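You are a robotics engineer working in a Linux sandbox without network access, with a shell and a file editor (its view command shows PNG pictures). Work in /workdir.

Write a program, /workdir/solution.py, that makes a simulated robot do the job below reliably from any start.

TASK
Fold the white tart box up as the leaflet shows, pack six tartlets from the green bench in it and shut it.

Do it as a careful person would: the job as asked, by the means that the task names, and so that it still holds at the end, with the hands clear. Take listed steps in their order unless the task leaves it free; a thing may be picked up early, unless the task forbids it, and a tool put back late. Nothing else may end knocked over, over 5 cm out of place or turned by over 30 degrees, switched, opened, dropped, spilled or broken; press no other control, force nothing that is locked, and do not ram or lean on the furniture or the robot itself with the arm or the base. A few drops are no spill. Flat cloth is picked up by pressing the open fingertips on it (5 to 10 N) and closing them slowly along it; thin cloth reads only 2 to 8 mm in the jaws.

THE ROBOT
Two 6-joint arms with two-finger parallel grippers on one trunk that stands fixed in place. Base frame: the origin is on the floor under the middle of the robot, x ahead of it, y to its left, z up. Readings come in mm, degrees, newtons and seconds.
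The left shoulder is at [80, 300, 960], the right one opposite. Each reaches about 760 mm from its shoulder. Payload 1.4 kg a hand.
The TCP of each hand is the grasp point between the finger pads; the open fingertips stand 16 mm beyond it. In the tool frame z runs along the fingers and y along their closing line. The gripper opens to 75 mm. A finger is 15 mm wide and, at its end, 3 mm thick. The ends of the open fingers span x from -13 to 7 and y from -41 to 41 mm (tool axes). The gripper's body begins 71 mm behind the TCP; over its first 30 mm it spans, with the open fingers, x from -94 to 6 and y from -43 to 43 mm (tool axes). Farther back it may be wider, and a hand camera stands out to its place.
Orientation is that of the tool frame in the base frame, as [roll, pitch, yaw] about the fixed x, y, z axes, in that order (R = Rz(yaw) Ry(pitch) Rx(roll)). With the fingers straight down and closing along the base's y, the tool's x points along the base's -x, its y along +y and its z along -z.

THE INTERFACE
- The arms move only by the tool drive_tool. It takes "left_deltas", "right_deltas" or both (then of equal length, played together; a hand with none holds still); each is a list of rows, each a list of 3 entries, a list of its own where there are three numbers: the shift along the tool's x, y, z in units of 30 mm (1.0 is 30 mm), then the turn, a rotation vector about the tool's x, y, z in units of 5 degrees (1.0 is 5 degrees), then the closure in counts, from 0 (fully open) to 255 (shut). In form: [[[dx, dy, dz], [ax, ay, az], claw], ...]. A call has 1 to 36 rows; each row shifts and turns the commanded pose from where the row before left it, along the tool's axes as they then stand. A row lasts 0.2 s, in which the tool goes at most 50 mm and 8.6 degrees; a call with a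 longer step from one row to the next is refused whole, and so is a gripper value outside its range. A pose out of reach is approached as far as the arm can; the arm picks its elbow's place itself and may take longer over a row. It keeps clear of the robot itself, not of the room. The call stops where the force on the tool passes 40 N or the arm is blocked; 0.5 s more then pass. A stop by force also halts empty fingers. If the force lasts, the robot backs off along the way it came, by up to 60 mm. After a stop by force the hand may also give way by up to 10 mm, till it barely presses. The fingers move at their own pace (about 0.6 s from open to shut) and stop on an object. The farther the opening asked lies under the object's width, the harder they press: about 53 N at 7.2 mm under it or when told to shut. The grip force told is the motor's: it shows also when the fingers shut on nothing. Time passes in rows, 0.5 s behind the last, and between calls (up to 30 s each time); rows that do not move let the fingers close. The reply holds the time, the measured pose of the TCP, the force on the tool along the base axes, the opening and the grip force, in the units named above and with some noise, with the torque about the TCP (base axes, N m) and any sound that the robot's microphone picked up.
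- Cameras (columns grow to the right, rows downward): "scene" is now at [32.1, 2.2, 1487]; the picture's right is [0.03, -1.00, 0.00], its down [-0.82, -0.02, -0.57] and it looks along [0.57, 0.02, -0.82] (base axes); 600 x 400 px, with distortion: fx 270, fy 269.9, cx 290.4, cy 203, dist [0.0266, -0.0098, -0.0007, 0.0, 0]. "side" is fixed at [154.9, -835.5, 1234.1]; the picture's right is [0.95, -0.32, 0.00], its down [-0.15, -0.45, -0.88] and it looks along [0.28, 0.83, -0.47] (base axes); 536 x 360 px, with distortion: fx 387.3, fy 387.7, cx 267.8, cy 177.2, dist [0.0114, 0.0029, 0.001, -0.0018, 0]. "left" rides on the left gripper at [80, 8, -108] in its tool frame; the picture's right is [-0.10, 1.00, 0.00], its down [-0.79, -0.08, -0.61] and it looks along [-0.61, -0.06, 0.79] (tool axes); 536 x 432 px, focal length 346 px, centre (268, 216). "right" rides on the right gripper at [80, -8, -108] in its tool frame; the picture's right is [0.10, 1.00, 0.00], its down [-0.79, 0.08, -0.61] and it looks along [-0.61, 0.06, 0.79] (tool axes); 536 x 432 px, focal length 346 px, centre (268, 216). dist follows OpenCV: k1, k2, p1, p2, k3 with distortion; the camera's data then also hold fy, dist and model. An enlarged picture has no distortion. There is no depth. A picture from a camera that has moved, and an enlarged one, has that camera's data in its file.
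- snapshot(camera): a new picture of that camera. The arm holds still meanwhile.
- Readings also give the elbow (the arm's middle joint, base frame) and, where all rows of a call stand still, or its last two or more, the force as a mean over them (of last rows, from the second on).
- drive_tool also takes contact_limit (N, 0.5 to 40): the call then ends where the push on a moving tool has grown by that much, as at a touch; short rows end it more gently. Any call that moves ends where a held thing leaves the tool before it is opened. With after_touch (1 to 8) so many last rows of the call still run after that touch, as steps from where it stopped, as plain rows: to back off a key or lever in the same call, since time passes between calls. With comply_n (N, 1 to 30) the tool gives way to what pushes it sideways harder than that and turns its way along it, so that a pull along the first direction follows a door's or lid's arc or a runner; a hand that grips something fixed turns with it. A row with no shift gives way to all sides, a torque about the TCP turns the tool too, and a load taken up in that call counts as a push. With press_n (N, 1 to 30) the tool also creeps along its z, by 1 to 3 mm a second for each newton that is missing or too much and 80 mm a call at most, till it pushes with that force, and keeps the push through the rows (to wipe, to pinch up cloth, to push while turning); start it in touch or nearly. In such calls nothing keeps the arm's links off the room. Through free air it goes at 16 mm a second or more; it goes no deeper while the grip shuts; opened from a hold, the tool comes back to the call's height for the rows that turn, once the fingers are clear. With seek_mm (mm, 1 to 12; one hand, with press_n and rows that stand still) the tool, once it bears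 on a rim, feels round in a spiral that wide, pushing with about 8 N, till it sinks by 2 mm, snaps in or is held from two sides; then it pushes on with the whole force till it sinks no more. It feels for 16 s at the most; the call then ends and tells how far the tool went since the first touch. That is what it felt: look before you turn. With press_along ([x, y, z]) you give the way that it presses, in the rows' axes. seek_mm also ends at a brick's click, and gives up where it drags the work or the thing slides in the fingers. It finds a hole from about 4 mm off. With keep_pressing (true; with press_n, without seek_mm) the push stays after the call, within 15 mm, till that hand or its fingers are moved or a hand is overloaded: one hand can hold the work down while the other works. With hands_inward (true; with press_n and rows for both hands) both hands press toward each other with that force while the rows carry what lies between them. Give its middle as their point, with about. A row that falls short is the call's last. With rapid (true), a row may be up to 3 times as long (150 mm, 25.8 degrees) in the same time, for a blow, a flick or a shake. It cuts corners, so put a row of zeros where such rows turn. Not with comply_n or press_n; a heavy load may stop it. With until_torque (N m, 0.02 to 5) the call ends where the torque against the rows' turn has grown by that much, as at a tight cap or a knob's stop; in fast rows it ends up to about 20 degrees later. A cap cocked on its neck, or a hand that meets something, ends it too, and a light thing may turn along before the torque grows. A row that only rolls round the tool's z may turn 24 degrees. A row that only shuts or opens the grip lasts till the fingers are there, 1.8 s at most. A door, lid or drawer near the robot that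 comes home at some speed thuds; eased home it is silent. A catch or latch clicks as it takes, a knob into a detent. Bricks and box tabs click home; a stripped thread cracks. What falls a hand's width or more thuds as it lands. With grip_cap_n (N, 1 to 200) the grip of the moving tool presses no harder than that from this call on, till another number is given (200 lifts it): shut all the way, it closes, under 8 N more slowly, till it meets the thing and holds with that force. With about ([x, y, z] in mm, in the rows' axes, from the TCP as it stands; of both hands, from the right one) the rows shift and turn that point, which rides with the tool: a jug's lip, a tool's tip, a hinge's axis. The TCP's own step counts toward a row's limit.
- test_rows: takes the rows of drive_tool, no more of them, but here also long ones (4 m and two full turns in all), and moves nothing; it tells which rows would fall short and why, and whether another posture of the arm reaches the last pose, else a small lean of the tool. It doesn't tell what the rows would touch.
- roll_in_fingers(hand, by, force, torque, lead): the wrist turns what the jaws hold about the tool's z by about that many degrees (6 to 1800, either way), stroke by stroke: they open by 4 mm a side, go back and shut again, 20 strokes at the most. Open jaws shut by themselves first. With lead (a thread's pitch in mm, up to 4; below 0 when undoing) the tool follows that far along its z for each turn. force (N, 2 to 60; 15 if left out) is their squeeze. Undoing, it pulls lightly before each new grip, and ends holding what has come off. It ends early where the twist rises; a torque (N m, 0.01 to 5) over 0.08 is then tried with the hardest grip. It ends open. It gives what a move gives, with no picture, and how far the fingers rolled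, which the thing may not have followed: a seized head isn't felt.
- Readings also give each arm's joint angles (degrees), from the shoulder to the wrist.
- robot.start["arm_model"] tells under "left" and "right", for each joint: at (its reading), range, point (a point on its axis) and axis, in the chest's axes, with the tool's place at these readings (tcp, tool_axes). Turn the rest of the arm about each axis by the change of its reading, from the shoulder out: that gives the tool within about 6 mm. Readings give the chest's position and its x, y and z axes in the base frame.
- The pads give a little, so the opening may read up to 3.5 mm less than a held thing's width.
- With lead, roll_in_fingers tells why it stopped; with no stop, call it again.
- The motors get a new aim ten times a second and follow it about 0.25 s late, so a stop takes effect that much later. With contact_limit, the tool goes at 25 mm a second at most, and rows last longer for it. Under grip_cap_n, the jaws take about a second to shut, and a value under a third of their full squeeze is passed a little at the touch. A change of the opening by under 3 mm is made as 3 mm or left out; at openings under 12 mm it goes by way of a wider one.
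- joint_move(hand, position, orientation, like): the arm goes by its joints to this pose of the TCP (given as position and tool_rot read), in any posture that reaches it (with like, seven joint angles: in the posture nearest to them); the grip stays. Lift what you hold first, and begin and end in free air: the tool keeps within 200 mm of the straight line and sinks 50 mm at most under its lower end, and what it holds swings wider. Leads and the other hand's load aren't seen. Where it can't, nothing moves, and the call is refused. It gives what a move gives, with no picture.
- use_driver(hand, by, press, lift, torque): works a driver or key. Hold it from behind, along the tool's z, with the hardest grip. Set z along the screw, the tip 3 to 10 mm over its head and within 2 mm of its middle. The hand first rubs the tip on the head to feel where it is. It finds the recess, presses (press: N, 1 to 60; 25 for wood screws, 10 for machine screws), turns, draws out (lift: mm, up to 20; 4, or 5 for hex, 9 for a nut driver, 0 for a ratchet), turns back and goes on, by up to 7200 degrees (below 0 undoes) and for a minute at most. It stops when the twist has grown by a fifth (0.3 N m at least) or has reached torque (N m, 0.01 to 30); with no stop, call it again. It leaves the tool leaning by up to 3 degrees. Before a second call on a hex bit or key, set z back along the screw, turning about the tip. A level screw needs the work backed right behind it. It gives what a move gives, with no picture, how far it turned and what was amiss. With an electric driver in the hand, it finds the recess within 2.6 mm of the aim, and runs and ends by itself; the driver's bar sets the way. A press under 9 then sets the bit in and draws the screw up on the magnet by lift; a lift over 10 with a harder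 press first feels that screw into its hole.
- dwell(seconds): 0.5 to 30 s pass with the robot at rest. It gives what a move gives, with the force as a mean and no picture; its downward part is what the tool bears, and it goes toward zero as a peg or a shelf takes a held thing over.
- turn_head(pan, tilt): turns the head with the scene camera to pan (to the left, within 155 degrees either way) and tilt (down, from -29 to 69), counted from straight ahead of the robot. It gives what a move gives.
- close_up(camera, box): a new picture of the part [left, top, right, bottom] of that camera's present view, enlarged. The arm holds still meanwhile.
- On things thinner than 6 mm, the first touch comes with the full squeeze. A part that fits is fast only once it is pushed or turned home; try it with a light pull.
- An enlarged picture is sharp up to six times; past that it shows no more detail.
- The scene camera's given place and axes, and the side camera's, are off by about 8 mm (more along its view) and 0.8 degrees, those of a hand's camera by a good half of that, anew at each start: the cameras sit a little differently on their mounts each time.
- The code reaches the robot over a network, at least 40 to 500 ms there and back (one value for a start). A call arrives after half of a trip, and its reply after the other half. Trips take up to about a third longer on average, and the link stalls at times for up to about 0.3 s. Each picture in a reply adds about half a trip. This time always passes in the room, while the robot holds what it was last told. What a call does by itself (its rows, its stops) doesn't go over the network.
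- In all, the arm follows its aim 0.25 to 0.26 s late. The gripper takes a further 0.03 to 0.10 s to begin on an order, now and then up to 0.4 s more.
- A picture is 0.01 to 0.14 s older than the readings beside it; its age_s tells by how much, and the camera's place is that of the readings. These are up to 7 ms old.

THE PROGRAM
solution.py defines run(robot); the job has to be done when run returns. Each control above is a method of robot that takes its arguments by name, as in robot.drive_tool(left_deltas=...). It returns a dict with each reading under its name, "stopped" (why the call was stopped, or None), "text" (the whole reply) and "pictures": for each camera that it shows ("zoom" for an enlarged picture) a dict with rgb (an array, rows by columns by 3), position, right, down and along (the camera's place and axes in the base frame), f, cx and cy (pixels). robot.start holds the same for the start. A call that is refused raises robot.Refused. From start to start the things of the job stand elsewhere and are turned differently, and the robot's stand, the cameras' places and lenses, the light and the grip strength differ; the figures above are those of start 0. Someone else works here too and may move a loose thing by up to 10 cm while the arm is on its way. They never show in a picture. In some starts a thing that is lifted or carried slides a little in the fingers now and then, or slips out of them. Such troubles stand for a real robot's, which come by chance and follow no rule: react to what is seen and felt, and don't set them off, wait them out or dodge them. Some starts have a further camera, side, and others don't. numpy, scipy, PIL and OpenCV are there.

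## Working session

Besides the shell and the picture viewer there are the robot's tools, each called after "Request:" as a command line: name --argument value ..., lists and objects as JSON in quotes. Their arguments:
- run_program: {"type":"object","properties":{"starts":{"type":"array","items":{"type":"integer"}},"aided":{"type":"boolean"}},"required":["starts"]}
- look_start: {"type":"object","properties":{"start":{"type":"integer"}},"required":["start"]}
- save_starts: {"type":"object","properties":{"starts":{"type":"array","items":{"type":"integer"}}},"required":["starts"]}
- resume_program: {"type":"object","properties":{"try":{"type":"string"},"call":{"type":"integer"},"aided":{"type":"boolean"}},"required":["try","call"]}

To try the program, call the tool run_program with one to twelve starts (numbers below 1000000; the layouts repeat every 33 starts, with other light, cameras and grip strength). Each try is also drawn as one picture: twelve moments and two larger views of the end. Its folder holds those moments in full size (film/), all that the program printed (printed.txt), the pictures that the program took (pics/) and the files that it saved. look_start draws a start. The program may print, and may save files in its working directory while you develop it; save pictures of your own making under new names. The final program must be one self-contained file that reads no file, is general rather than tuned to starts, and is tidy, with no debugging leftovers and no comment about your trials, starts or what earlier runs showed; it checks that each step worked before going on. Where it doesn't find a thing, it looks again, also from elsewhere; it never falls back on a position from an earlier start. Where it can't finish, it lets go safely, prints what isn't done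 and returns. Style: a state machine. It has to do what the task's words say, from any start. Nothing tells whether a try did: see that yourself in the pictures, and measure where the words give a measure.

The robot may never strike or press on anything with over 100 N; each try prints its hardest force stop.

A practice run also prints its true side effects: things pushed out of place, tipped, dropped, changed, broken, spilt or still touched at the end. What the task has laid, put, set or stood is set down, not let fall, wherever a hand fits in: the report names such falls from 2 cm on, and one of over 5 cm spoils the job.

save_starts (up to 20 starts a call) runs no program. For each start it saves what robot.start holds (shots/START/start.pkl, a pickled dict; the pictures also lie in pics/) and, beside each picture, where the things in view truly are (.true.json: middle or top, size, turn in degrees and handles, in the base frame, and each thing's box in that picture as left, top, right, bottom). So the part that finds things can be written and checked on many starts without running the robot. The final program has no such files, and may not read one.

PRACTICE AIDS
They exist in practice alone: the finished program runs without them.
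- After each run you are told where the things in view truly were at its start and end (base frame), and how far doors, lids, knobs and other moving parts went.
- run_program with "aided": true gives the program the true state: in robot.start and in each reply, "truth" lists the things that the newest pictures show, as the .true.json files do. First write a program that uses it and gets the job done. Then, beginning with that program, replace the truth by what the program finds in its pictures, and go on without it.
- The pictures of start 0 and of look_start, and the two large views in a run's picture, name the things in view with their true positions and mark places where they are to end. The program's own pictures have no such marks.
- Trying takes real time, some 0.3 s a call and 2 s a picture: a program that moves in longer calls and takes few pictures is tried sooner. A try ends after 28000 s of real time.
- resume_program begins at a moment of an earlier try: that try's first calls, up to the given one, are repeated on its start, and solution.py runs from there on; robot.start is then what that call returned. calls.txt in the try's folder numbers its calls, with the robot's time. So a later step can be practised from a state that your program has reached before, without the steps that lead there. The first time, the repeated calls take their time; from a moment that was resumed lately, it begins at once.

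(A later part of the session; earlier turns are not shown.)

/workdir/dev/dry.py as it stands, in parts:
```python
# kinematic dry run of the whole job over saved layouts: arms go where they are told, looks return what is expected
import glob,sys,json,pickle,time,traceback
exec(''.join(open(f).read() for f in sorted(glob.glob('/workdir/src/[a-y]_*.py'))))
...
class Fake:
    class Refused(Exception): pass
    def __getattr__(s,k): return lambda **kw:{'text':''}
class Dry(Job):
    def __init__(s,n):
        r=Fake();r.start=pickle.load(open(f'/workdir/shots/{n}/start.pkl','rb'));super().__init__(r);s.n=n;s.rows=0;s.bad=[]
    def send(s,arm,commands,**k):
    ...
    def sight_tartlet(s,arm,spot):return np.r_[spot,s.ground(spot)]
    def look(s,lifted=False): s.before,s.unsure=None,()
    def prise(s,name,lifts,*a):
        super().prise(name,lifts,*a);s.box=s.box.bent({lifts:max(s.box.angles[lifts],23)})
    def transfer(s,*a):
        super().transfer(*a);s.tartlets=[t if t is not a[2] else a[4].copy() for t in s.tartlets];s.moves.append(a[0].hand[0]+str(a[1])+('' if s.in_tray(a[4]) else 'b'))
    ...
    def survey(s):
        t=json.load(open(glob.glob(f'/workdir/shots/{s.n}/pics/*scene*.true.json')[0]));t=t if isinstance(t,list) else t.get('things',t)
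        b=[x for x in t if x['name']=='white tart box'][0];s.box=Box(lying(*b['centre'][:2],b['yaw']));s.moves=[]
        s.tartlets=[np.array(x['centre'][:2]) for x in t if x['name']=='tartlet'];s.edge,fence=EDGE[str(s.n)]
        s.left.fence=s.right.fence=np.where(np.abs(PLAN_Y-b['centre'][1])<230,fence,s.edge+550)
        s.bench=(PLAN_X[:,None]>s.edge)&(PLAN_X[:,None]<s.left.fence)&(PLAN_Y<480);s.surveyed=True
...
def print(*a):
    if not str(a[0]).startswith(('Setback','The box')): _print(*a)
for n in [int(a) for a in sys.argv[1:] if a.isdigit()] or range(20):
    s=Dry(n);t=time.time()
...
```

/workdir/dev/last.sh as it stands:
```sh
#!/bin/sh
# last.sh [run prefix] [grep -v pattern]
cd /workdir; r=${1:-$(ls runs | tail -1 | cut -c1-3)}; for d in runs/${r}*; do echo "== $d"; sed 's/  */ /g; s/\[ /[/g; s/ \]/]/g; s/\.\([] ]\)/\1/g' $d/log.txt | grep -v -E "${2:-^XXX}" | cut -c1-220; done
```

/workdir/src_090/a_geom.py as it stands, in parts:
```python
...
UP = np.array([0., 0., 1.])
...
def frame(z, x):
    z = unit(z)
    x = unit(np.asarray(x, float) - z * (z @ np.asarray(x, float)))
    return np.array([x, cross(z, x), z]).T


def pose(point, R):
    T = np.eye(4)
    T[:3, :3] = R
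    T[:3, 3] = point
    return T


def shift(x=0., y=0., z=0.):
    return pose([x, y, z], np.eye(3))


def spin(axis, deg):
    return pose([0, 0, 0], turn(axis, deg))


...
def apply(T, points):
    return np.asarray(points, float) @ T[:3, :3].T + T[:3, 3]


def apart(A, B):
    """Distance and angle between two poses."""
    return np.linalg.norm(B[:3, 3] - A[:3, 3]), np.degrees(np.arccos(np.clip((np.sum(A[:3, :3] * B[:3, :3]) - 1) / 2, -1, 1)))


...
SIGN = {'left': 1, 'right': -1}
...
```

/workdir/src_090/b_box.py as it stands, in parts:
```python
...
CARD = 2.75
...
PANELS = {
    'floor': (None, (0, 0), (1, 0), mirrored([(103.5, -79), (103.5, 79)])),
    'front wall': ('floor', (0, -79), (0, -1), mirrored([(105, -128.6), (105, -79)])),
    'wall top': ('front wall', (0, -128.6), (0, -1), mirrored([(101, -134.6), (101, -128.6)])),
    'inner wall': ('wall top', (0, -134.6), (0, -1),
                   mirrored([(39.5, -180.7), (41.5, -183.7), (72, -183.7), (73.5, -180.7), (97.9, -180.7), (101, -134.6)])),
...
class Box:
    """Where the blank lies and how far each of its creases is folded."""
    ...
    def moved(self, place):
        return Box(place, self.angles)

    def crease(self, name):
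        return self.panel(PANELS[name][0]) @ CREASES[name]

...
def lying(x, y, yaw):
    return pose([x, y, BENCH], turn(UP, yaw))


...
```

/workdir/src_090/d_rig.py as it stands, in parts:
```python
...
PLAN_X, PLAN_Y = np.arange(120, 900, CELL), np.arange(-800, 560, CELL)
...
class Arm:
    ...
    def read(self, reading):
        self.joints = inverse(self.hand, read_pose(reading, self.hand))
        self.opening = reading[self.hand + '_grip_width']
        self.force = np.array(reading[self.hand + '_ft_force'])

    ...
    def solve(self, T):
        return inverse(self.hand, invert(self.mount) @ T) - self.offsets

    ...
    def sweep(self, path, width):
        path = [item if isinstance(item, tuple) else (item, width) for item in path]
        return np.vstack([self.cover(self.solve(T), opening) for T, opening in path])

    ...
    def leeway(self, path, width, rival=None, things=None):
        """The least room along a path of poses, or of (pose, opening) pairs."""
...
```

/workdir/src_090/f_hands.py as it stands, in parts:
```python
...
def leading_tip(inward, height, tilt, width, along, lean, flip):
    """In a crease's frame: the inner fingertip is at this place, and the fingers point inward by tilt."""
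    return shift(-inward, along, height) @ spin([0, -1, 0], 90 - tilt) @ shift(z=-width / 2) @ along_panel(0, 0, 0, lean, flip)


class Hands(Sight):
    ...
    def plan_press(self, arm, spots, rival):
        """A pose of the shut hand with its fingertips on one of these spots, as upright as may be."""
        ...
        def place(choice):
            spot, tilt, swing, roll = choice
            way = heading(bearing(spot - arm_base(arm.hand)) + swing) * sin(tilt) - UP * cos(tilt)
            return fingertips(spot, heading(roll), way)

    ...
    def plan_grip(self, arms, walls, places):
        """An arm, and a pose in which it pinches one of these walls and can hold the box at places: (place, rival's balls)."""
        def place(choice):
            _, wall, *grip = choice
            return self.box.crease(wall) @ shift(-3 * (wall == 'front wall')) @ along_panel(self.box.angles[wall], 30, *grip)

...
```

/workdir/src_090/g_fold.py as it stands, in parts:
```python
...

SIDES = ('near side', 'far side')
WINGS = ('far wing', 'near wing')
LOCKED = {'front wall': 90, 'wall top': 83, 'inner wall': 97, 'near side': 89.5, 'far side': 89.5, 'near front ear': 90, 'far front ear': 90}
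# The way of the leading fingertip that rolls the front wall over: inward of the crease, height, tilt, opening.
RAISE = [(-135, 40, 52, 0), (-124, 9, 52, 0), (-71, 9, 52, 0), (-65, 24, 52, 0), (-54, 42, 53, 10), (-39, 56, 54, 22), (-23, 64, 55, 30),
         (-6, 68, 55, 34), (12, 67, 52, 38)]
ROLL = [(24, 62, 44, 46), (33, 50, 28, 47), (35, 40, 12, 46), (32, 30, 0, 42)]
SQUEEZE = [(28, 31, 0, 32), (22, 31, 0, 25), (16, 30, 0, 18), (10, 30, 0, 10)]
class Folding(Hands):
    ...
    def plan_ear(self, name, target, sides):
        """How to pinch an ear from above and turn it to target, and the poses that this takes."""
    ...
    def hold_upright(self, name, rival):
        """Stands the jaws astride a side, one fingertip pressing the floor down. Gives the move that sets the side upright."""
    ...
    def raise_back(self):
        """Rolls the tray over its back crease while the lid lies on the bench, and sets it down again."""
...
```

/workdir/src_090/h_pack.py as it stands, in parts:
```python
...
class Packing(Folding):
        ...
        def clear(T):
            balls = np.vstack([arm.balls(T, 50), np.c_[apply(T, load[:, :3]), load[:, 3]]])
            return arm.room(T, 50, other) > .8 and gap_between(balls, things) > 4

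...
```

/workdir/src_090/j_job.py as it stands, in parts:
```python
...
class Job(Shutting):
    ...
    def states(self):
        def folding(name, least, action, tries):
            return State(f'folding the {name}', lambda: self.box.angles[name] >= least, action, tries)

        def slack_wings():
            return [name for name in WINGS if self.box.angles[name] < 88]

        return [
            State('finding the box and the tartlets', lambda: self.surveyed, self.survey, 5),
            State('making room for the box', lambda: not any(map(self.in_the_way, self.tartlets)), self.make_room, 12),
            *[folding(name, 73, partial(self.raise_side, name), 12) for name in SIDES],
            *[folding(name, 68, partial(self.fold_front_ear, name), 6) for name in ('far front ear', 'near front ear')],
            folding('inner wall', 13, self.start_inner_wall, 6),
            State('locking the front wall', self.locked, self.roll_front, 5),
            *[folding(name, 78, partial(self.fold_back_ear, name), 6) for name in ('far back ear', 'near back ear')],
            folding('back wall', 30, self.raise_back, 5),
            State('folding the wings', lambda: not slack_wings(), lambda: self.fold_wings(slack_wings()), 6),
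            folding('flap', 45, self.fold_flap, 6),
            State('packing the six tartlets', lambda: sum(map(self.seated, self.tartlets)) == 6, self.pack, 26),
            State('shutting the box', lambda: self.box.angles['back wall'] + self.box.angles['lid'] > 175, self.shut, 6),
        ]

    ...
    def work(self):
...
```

```bash
cd /workdir; for n in 1 2 5 7 8 9; do d=runs/090_start$n; echo $d; sed 's/  */ /g; s/\[ /[/g; s/ \]/]/g; s/\.\([] ]\)/\1/g' $d/log.txt | sed -n '/^@.*inner wall/,/^@.*locking/p' | grep -v '^ conf\|> roll\|^hold\|> hold\|^roll' | sed 's/box\[.*t[0-9]* fw/fw/' | cut -c1-165 | tail -n +2 | head -22; done
```

```text
runs/090_start1
 look287 0.35 [362 -220] 179 e [0 -0 -0] nbe=2(8)
 > up l tips [41 -104 46] [41 -85 74] err [-4 0 4] F [3 -8 5] w 33.8 g 0 fw=81 wt=5 iw=25
 !! stopped in row 3 (left hand): the held thing left the tool; the commanded pose is now the measured one
 !! stopped in row 3 (left hand): the held thing left the tool; the commanded pose is now the measured one
 !! stopped in row 3 (left hand): the held thing left the tool; the commanded pose is now the measured one
 > pinch l tips [38 -81 36] [38 -72 36] err [-7 -2 4] F [-4 8 -1] w 8.8 g 51 fw=91 wt=49 iw=125
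@318 squeezed t=624/629
 > press r tips [-88 -76 51] err [-0 0 -4] F [-0 1 22] w 0.0 g 37 fw=91 wt=56 iw=123
 > pressed r tips [-84 -74 43] err [3 2 -11] F [1 2 28] w 0.0 g 38 fw=90 wt=78 iw=102
 !! heard: click, click
 > eased l tips [37 -83 35] [38 -71 35] err [-6 -2 3] F [-1 1 -1] w 12.4 g 0 fw=90 wt=80 iw=99
 look337 0.41 [362 -220] 179 e [1 -1 -1] fw=90(90) wt=68(80) iw=101(99) nbe=1(8)
@338 locking the front wall t=660/668
runs/090_start2
 look244 0.38 [406 -210] 179 e [0 1 -0] 
 > up l tips [43 -104 48] [43 -86 75] err [-4 0 6] F [5 -8 3] w 32.2 g 0 fw=75 wt=6 iw=32
 > pinch l tips [38 -78 36] [38 -68 37] err [-8 1 5] F [-8 12 1] w 9.3 g 50 fw=91 wt=46 iw=126
@268 squeezed t=557/521
SETBACK no pose of the hand will do for the wall top ['roll_front:1461', 'lock_front:1477', 'best:522'] fw=91 wt=53 iw=124
 ~moved [-16 7] drive_tool ['recover:1901', 'let_go:1141']
 !! stopped in row 9 (left hand): the held thing left the tool; the commanded pose is now the measured one
 ~moved [86 167] drive_tool ['park:903', 'reach:894', 'travel:784']
SETBACK stopped in row 9 (left hand): the held thing left the tool; the commanded pose is now the measured one ['park:903', 'reach:894', 'travel:784'] fw=52 wt=28 iw
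 look279 -0.05 [430 -182] 183 e [-47 -148 12] fw=22(52) wt=-9(28) iw=11(73)
 look280 0.08 [471 -80] 170 e [-6 -46 -0] fw=23(52) wt=29(28) iw=4(73)
SETBACK the box cannot be made out ['observe:1886', 'look:1079'] fw=52 wt=28 iw=73
 look281 -0.07 [413 -228] 179 e [-64 -194 8] fw=57(52) wt=26(28) iw=59(73)
 look282 0.08 [469 -93] 171 e [-8 -59 -0] fw=-3(52) wt=2(28) iw=29(73)
SETBACK the box cannot be made out ['observe:1886', 'look:1079'] fw=52 wt=28 iw=73
 look283 -0.08 [417 -188] 172 e [-60 -154 1] fw=-3(52) wt=-7(28) iw=7(73)
 look284 0.08 [470 -92] 171 e [-8 -58 -0] fw=-3(52) wt=1(28) iw=32(73)
SETBACK the box cannot be made out ['observe:1886', 'look:1079'] fw=52 wt=28 iw=73
FAILED SystemExit('patience') ['trouble:1982']
runs/090_start5
 look319 0.36 [372 -208] 179 e [1 -1 0] 
 > up l tips [45 -102 48] [45 -83 76] err [-3 1 6] F [3 -8 5] w 34.0 g 0 fw=74 wt=7 iw=32
 !! stopped in row 2 (left hand): the held thing left the tool; the commanded pose is now the measured one
 > pinch l tips [39 -76 37] [39 -67 37] err [-7 1 5] F [-4 7 -2] w 8.5 g 56 fw=91 wt=50 iw=125
@343 squeezed t=660/622
 > press r tips [-71 -77 50] err [0 -0 -4] F [1 1 21] w 0.0 g 43 fw=91 wt=55 iw=123
 > pressed r tips [-67 -76 47] err [3 1 -8] F [0 1 27] w 0.0 g 43 fw=90 wt=58 iw=119
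 > eased l tips [40 -76 37] [39 -65 37] err [-7 0 5] F [-2 3 -2] w 11.1 g 6 fw=90 wt=72 iw=99
 > pressed r tips [-68 -75 46] err [2 2 -9] F [1 2 27] w 0.0 g 44 fw=90 wt=70 iw=103
 > eased l tips [41 -78 8] [41 -64 8] err [-4 0 1] F [1 -0 4] w 14.1 g 12 fw=89 wt=72 iw=101
 > pressed r tips [-68 -76 46] err [2 1 -9] F [-2 0 27] w 0.0 g 44 fw=90 wt=72 iw=108
 !! heard: click, click
 > eased l tips [43 -79 7] [42 -66 7] err [-4 -1 -0] F [-1 1 3] w 12.6 g 0 fw=90 wt=82 iw=97
 look370 0.38 [371 -208] 179 e [1 -2 1] fw=90(90) wt=44(82) iw=94(97)
@371 locking the front wall t=706/678
runs/090_start7
 look226 0.37 [373 -208] 179 e [1 -1 1] 
 > up l tips [42 -103 46] [42 -84 73] err [-5 -1 4] F [3 -8 3] w 33.5 g 0 fw=77 wt=6 iw=29
 !! stopped in row 3 (left hand): the held thing left the tool; the commanded pose is now the measured one
 !! stopped in row 3 (left hand): the held thing left the tool; the commanded pose is now the measured one
 > pinch l tips [38 -78 34] [38 -69 34] err [-8 -0 2] F [-5 7 -1] w 8.5 g 47 fw=91 wt=52 iw=124
@253 squeezed t=532/522
 > press r tips [-71 -76 50] err [0 2 -4] F [-1 -2 20] w 0.0 g 42 fw=91 wt=57 iw=122
 > pressed r tips [-69 -73 45] err [3 4 -9] F [1 -0 26] w 0.0 g 42 fw=90 wt=72 iw=108
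 !! heard: click, click
 > eased l tips [37 -79 34] [37 -67 34] err [-7 -1 2] F [-2 2 -1] w 12.5 g 0 fw=90 wt=82 iw=98
 look272 0.42 [371 -209] 179 e [1 -2 1] fw=90(90) wt=66(82) iw=103(97)
@273 locking the front wall t=570/566
runs/090_start8
 look254 0.39 [382 -213] 185 e [1 1 0] 
 > up l tips [42 -102 48] [43 -84 76] err [-4 2 7] F [3 -9 5] w 33.7 g 0 fw=76 wt=6 iw=32
 > pinch l tips [38 -79 34] [38 -70 34] err [-8 -0 2] F [-4 9 -2] w 8.3 g 51 fw=91 wt=53 iw=124
@276 squeezed t=693/624
 > press r tips [-66 -75 49] err [5 3 -5] F [-3 -3 22] w 0.0 g 37 fw=91 wt=56 iw=122
 !! right hand out of reach, approached as far as the arm can: row 4 (row 4: the arm would meet the other arm; short by 6.0 mm and 1.0 degrees)
SETBACK a row fell short ['roll_front:1461', 'lock_front:1490'] fw=90 wt=64 iw=115
 !! heard: click, click
 !! left hand out of reach, approached as far as the arm can: row 2 (row 2: the arm would meet the other arm; short by 19.0 mm and 1.0 degrees)
 look294 0.42 [380 -219] 184 e [0 0 -0] fw=90(90) wt=66(79) iw=100(100)
@295 locking the front wall t=732/671
runs/090_start9
 look310 0.38 [379 -207] 181 e [0 -1 -0] 
 > up l tips [44 -100 48] [44 -82 76] err [-2 3 6] F [3 -8 4] w 33.6 g 0 fw=74 wt=7 iw=36
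 !! left hand out of reach, approached as far as the arm can: row 1 (row 1: the arm would meet the robot's body; short by 4.0 mm and 1.0 degrees)
SETBACK a row fell short ['roll_front:1449', 'track:722'] fw=90 wt=27 iw=72
 !! left hand out of reach, approached as far as the arm can: row 1 (row 1: the arm would meet the robot's body; short by 7.0 mm and 2.0 degrees)
 ~moved [15 3] drive_tool ['park:903', 'reach:894', 'travel:784']
 look330 0.37 [380 -209] 174 e [0 -2 0] fw=52(90) wt=10(24) iw=48(83) nfe=87(92) ffe=81(90)
 look338 0.36 [380 -208] 174 e [0 -2 0] ffe=81(86)
 > up l tips [44 -100 50] [44 -81 78] err [-3 2 8] F [5 -6 5] w 34.0 g 0 fw=65 wt=12 iw=47
 !! stopped in row 3 (left hand): the held thing left the tool; the commanded pose is now the measured one
 > pinch l tips [41 -76 37] [41 -66 37] err [-6 1 6] F [-5 7 -1] w 9.6 g 52 fw=91 wt=44 iw=126
@364 squeezed t=719/661
 > press r tips [-70 -76 52] err [0 0 -3] F [2 1 21] w 0.0 g 39 fw=91 wt=53 iw=124
 > pressed r tips [-67 -74 46] err [3 2 -9] F [2 1 28] w 0.0 g 38 fw=90 wt=56 iw=120
 > eased l tips [41 -77 37] [41 -65 37] err [-5 1 6] F [-3 3 -2] w 12.4 g 1 fw=90 wt=76 iw=93
 > pressed r tips [-67 -72 45] err [3 4 -9] F [1 1 28] w 0.0 g 39 fw=90 wt=73 iw=97
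 > eased l tips [43 -77 10] [43 -63 10] err [-5 1 2] F [1 -2 6] w 13.6 g 13 fw=89 wt=72 iw=101
 > pressed r tips [-66 -75 47] err [3 2 -8] F [-1 0 28] w 0.0 g 39 fw=89 wt=72 iw=102
 > eased l tips [43 -77 10] [43 -64 10] err [-5 1 2] F [-0 1 6] w 13.6 g 9 fw=89 wt=72 iw=102
 > pressed r tips [-67 -75 47] err [3 2 -8] F [-0 -0 28] w 0.0 g 39 fw=90 wt=71 iw=109
 !! heard: click, click
 > eased l tips [42 -80 9] [42 -67 9] err [-5 -0 2] F [-1 0 3] w 12.4 g 0 fw=90 wt=82 iw=97
```

```bash
cd /workdir; python3 - <<'E'
import re
s=open('dev/dry.py').read()
s=s.replace("def __init__(s,n):\n        r=Fake()","def __init__(s,n,dx=0,seed=0):\n        s.dx=dx;s.dice=np.random.default_rng(seed+n);s.seen=None;s.brought=0;r=Fake()")
s=s.replace("def look(s,lifted=False): s.before,s.unsure=None,()","""def look(s,lifted=False):
        if s.before is not None and apart(s.before.place,s.box.place)[0]>3 and not lifted:
            s.brought+=1;s.box=s.box.moved(shift(*s.dice.normal(0,5,2))@s.box.place@spin(UP,s.dice.normal(0,2.2)))
        s.before,s.unsure=None,()""")
s=s.replace("s.left.fence=s.right.fence=np.where","s.edge+=s.dx;fence+=s.dx;s.box=s.box.moved(shift(s.dx)@s.box.place);s.tartlets=[t+[s.dx,0] for t in s.tartlets]\n        s.left.fence=s.right.fence=np.where")
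s=s[:s.index("for n in [int(a)")]+'''def one(a):
    n,dx,seed=(list(map(int,a.split(':')))+[0,0])[:3]
    s=Dry(n,dx,seed);t=time.time()
    try: s.work()
    except SystemExit: pass
    print(a,s.edge,f'{time.time()-t:.0f}s rows {s.rows} brought {s.brought}',' '.join(s.moves),s.bad or 'ok');sys.stdout.flush()
import multiprocessing as mp
jobs=[a for a in sys.argv[1:] if a[0].isdigit()] or [str(i) for i in range(20)]
if len(jobs)==1: one(jobs[0])
else:
    with mp.Pool(2) as p: p.map(one,jobs,1)
'''
s=s.replace("def __getattr__(s,k): return lambda **kw:{'text':''}","def __getattr__(s,k): return lambda **kw:{'text':'every row is in reach'}")
s=s.replace("import glob,sys","import os;os.environ['OMP_NUM_THREADS']=os.environ['OPENBLAS_NUM_THREADS']='1'\nimport glob,sys")
open('dev/dry.py','w').write(s)
E
time python3 dev/dry.py 2 4 19 19:14 13 16 14 16:-10
```

```text
4 338 8s rows 1713 brought 3  [('folding the near back ear', 'no pose of the hand will do for holding the box', ['fold_back_ear', 'plan_grip', 'best'])]
2 338 9s rows 1720 brought 1  [('folding the near back ear', 'no pose of the hand will do for holding the box', ['fold_back_ear', 'plan_grip', 'best'])]
19:14 368 19s rows 1048 brought 3 l31b l0b l47b [('folding the far front ear', 'no pose of the hand will do for folding the far front ear', ['fold_front_ear', 'plan_ear', 'best'])]
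19 354 19s rows 1085 brought 3 l24b l0b l43b [('folding the far front ear', 'there is no clear way for the hand', ['fold_front_ear', 'fold_ear', 'approach'])]
13 314 36s rows 3523 brought 3 r0 l31 l24 r31 l24 l43 ok
14 202 3s rows 949 brought 2  [('locking the front wall', 'no pose of the hand will do for the front wall', ['roll_front', 'best'])]
16 190 64s rows 3933 brought 3 l0b l0b l0b l16b r0 r24 l8 r0 l24 r31 ok
16:-10 180 54s rows 3904 brought 3 l0b l0b l0b l16b r0 r24 r0 l8 l24 r31 ok
real	2m2.042s
user	3m29.392s
sys	0m0.182s
```

```bash
cd /workdir; cat > dev/feas.py <<'E'
import sys
src=open('/workdir/dev/dry.py').read();exec(src[:src.index('def one(a)')])
import multiprocessing as mp
UPS={'near side':82,'far side':82}
def mk(x,y,yaw,angles):
    s=Dry(0);s.survey();s.edge=x-68;s.tartlets=[];s.left.fence=s.right.fence=np.full(len(PLAN_Y),x+200.);s.box=Box(lying(x,y,yaw),angles)
    for a in s.left,s.right: a.goal=a.joints=a.solve(pose([245,485*SIGN[a.hand],955],frame(-UP,[-1,-.5*SIGN[a.hand],0])))
    s.bring=lambda *a:False;return s
SC=[]
_best=best
def best(c,score,what):
    r=_best(c,score,what);SC.append(score(r));return r
def front(s,name):
    choice,poses=s.plan_ear(name,150,(78,86))
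    spots=[(x,-152,CARD) for x in((35,0,-30) if name=='far front ear' else(-60,-30,0))]
    s.plan_press(s.left,apply(s.box.place,spots),s.right.sweep(poses,20))
def back(s,name):
    choice,poses=s.plan_ear(name,155,(90,));walls=[w for w in(*SIDES,'front wall') if w!=PANELS[name][0]]
    s.plan_grip([s.left],walls,[(s.box.place,s.right.sweep(poses,10))])
def roll(s):
    path=lambda pts,lean:[(s.box.crease('front wall')@leading_tip(*p,47,lean,1),p[3]) for p in pts]
    def score(lean):
        room=s.left.leeway(path(RAISE+ROLL+SQUEEZE,lean),None);return min(room,10)-.2*abs(lean-21) if room>3 else None
    lean=best([15,18,21,24,27,30],score,'')
    s.approach=s.move=lambda *a,**k:None;s.hold_upright('far side',s.left.sweep(path(RAISE+ROLL,lean),None))
def rb(s):
    s.grip=s.move=s.let_go=lambda *a,**k:None;s.raise_back()
T={'ffe':(UPS,lambda s:front(s,'far front ear')),'nfe':({**UPS,'far front ear':82},lambda s:front(s,'near front ear')),
   'roll':({**UPS,'far front ear':82,'near front ear':82,'inner wall':20},roll),
   'fbe':(LOCKED,lambda s:back(s,'far back ear')),'nbe':({**LOCKED,'far back ear':88},lambda s:back(s,'near back ear')),'rb':({**LOCKED,'far back ear':88,'near back ear':88},rb)}
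def cell(a):
    k,x,y,yaw=a;SC.clear()
    try: T[k][1](mk(x,y,yaw,T[k][0]));return f'{max(min(SC),0):.0f}'[-1] if min(SC)<9.5 else '9'
    except Setback: return '.,'[len(SC)>0]
XS=range(345,450,20);YS=(-150,-185,-215,-250,-285);YAWS=(160,170,180,190,200)
with mp.Pool(2) as p:
    for k in sys.argv[1:]:
        print(k,'  yaw',YAWS,'x',list(XS))
        for y in YS:
            r=p.map(cell,[(k,x,y,yaw) for yaw in YAWS for x in XS]);print(y,'  '.join(''.join(r[i*6:i*6+6]) for i in range(5)));sys.stdout.flush()
E
time python3 dev/feas.py ffe nfe roll fbe nbe rb
```

```text
ffe   yaw (160, 170, 180, 190, 200) x [345, 365, 385, 405, 425, 445]
-150 666...  666...  566...  345...  4451..
-185 6663..  5664..  5566..  4445..  345520
-215 6666..  5566..  4555..  44442.  336652
-250 6666..  55564.  33345.  454442  346665
-285 66663.  55555.  333342  455442  336666
nfe   yaw (160, 170, 180, 190, 200) x [345, 365, 385, 405, 425, 445]
-150 ,,,,,,  310,,,  065432  277666  266666
-185 ,,,,,,  2100,,  066433  266666  266666
-215 ,,,,,,  2200,,  166222  266663  266666
-250 ,,,,,,  2220,,  262211  266642  267766
-285 ,,,,,,  200,,,  222200  266544  366666
roll   yaw (160, 170, 180, 190, 200) x [345, 365, 385, 405, 425, 445]
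-150 888888  899999  499999  ...899  .....5
-185 999999  899999  499999  ...899  ......
-215 999999  899999  499999  ...581  ......
-250 999998  799982  .797..  ......  ......
-285 788...  .5....  ......  ......  ......
fbe   yaw (160, 170, 180, 190, 200) x [345, 365, 385, 405, 425, 445]
-150 999999  999999  999999  999999  999995
-185 999999  999999  999999  999999  999995
-215 999999  999999  999999  999999  999998
-250 999999  999999  999999  999999  699999
-285 999999  999999  999999  999999  488888
nbe   yaw (160, 170, 180, 190, 200) x [345, 365, 385, 405, 425, 445]
-150 ,,,,,,  ,92,,,  99999,  999999  999999
-185 ,,,,,,  ,,,,,,  9998,,  999999  999999
-215 ,,,,,,  ,,,,,,  998,,,  99999,  999999
-250 ,,,,,,  ,,,,,,  9,,,,,  9996,,  999999
-285 ,,,,,,  ,,,,,,  ,,,,,,  99,,,,  9999,,
rb   yaw (160, 170, 180, 190, 200) x [345, 365, 385, 405, 425, 445]
-150 225774  588888  777888  777777  553687
-185 438888  888888  777777  667613  578777
-215 848888  887778  777667  774468  477775
-250 888888  777777  667751  688777  377530
-285 778777  677746  764678  777776  3530..
real	3m8.653s
user	5m49.333s
sys	0m0.771s
```

```bash
cd /workdir; dev/last.sh 090_start4 | tail -32 | cut -c1-170; grep -h SETBACK runs/090_start[13]/log.txt | cut -c1-200 | tail -5
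```

```text
 > pinch r tips [112 -39 22] err [1 0 -2] F [1 3 2] w 2.0 g 54 box[420 -217] y179 t0 ns=73
 > top r tips [91 -39 18] err [-3 0 2] F [6 -2 4] w 2.0 g 54 box[419 -216] y180 t0 ns=134 nbe=-0 nfe=-0
 look156 0.41 [422 -215] 180 e [1 1 -1] ns=79(79) nfe=-0(-0) nbe=-0(-0)
@157 folding the near side t=301/305
prise far side 0.9 (0, -15, 1) 55
 conf159 0.37 [422 -215] 180 e [2 1 -1] 
 > held r tips [-150 5 -0] [-103 5 3] err [-2 5 3] F [7 1 27] w 47.4 g 13 box[422 -217] y179 t0 fs=1
 > tilted r tips [-125 4 39] [-99 4 3] err [3 5 2] F [7 4 23] w 44.4 g 11 box[422 -217] y179 t0 fs=58
 look170 0.41 [428 -214] 180 e [1 0 0] fs=23(23)
prise far side 22.5 (40, -15, 1) 55
 conf173 0.37 [428 -214] 180 e [1 1 0] 
 > held r tips [-146 -37 2] [-103 -37 4] err [0 2 5] F [2 2 18] w 43.0 g 10 box[426 -216] y179 t0 fs=23
 > tilted r tips [-122 -37 37] [-98 -37 5] err [3 1 4] F [5 4 17] w 40.2 g 10 box[429 -215] y179 t0 fs=83
 look184 0.41 [434 -211] 179 e [1 1 -1] fs=33(40)
fold far side 91.2 150 [28 0 0 1]
 conf187 0.36 [434 -211] 179 e [2 1 -1] fs=33(40)
 > pinch r tips [-108 -3 33] err [-1 0 4] F [-13 -1 -0] w 3.8 g 5 box[428 -217] y178 t1 fs=86
 ~moved [-15 -4] drive_tool ['raise_side:1326']
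 > top r tips [-80 -2 21] err [-3 0 5] F [0 1 6] w 2.2 g 54 box[414 -221] y180 t1 ffe=-29 fs=148 fbe=-29
SETBACK there is no clear way for the hand ['park:903', 'reach:894', 'travel:785'] box[413 -220] y180 t0 ffe=-14 fs=84 fbe=-14
 look201 0.40 [419 -216] 181 e [2 1 -0] fs=84(84) ffe=-13(-14) fbe=-14(-14)
@202 folding the far side t=401/394
SETBACK no pose of the hand will do for folding the far front ear ['fold_front_ear:1378', 'plan_ear:1351', 'best:522'] box[413 -220] y180 t0 
 look203 0.40 [419 -216] 181 e [2 1 0] 
SETBACK no pose of the hand will do for folding the far front ear ['fold_front_ear:1378', 'plan_ear:1351', 'best:522'] box[413 -220] y180 t0 
 look205 0.40 [419 -216] 181 e [2 1 0] 
SETBACK no pose of the hand will do for folding the far front ear ['fold_front_ear:1378', 'plan_ear:1351', 'best:522'] box[413 -220] y180 t0 
 look207 0.40 [419 -216] 181 e [2 1 0] 
SETBACK no pose of the hand will do for folding the far front ear ['fold_front_ear:1378', 'plan_ear:1351', 'best:522'] box[413 -220] y180 t0 
 look209 0.40 [419 -216] 181 e [2 1 0] 
SETBACK no pose of the hand will do for folding the far front ear ['fold_front_ear:1378', 'plan_ear:1351', 'best:522'] box[413 -220] y180 t0 
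FAILED SystemExit('patience') ['trouble:1982']
SETBACK stopped in row 4 (right hand): the force on the tool passed its limit at 138 N (the readings are from after th ['start_inner_wall:1398', 'prise:1275'] box[ 291. -242.] y159 t0 iw=0
SETBACK the box cannot be made out ['observe:1886', 'look:1079'] box[ 297. -242.] y160 t1 iw=0
```

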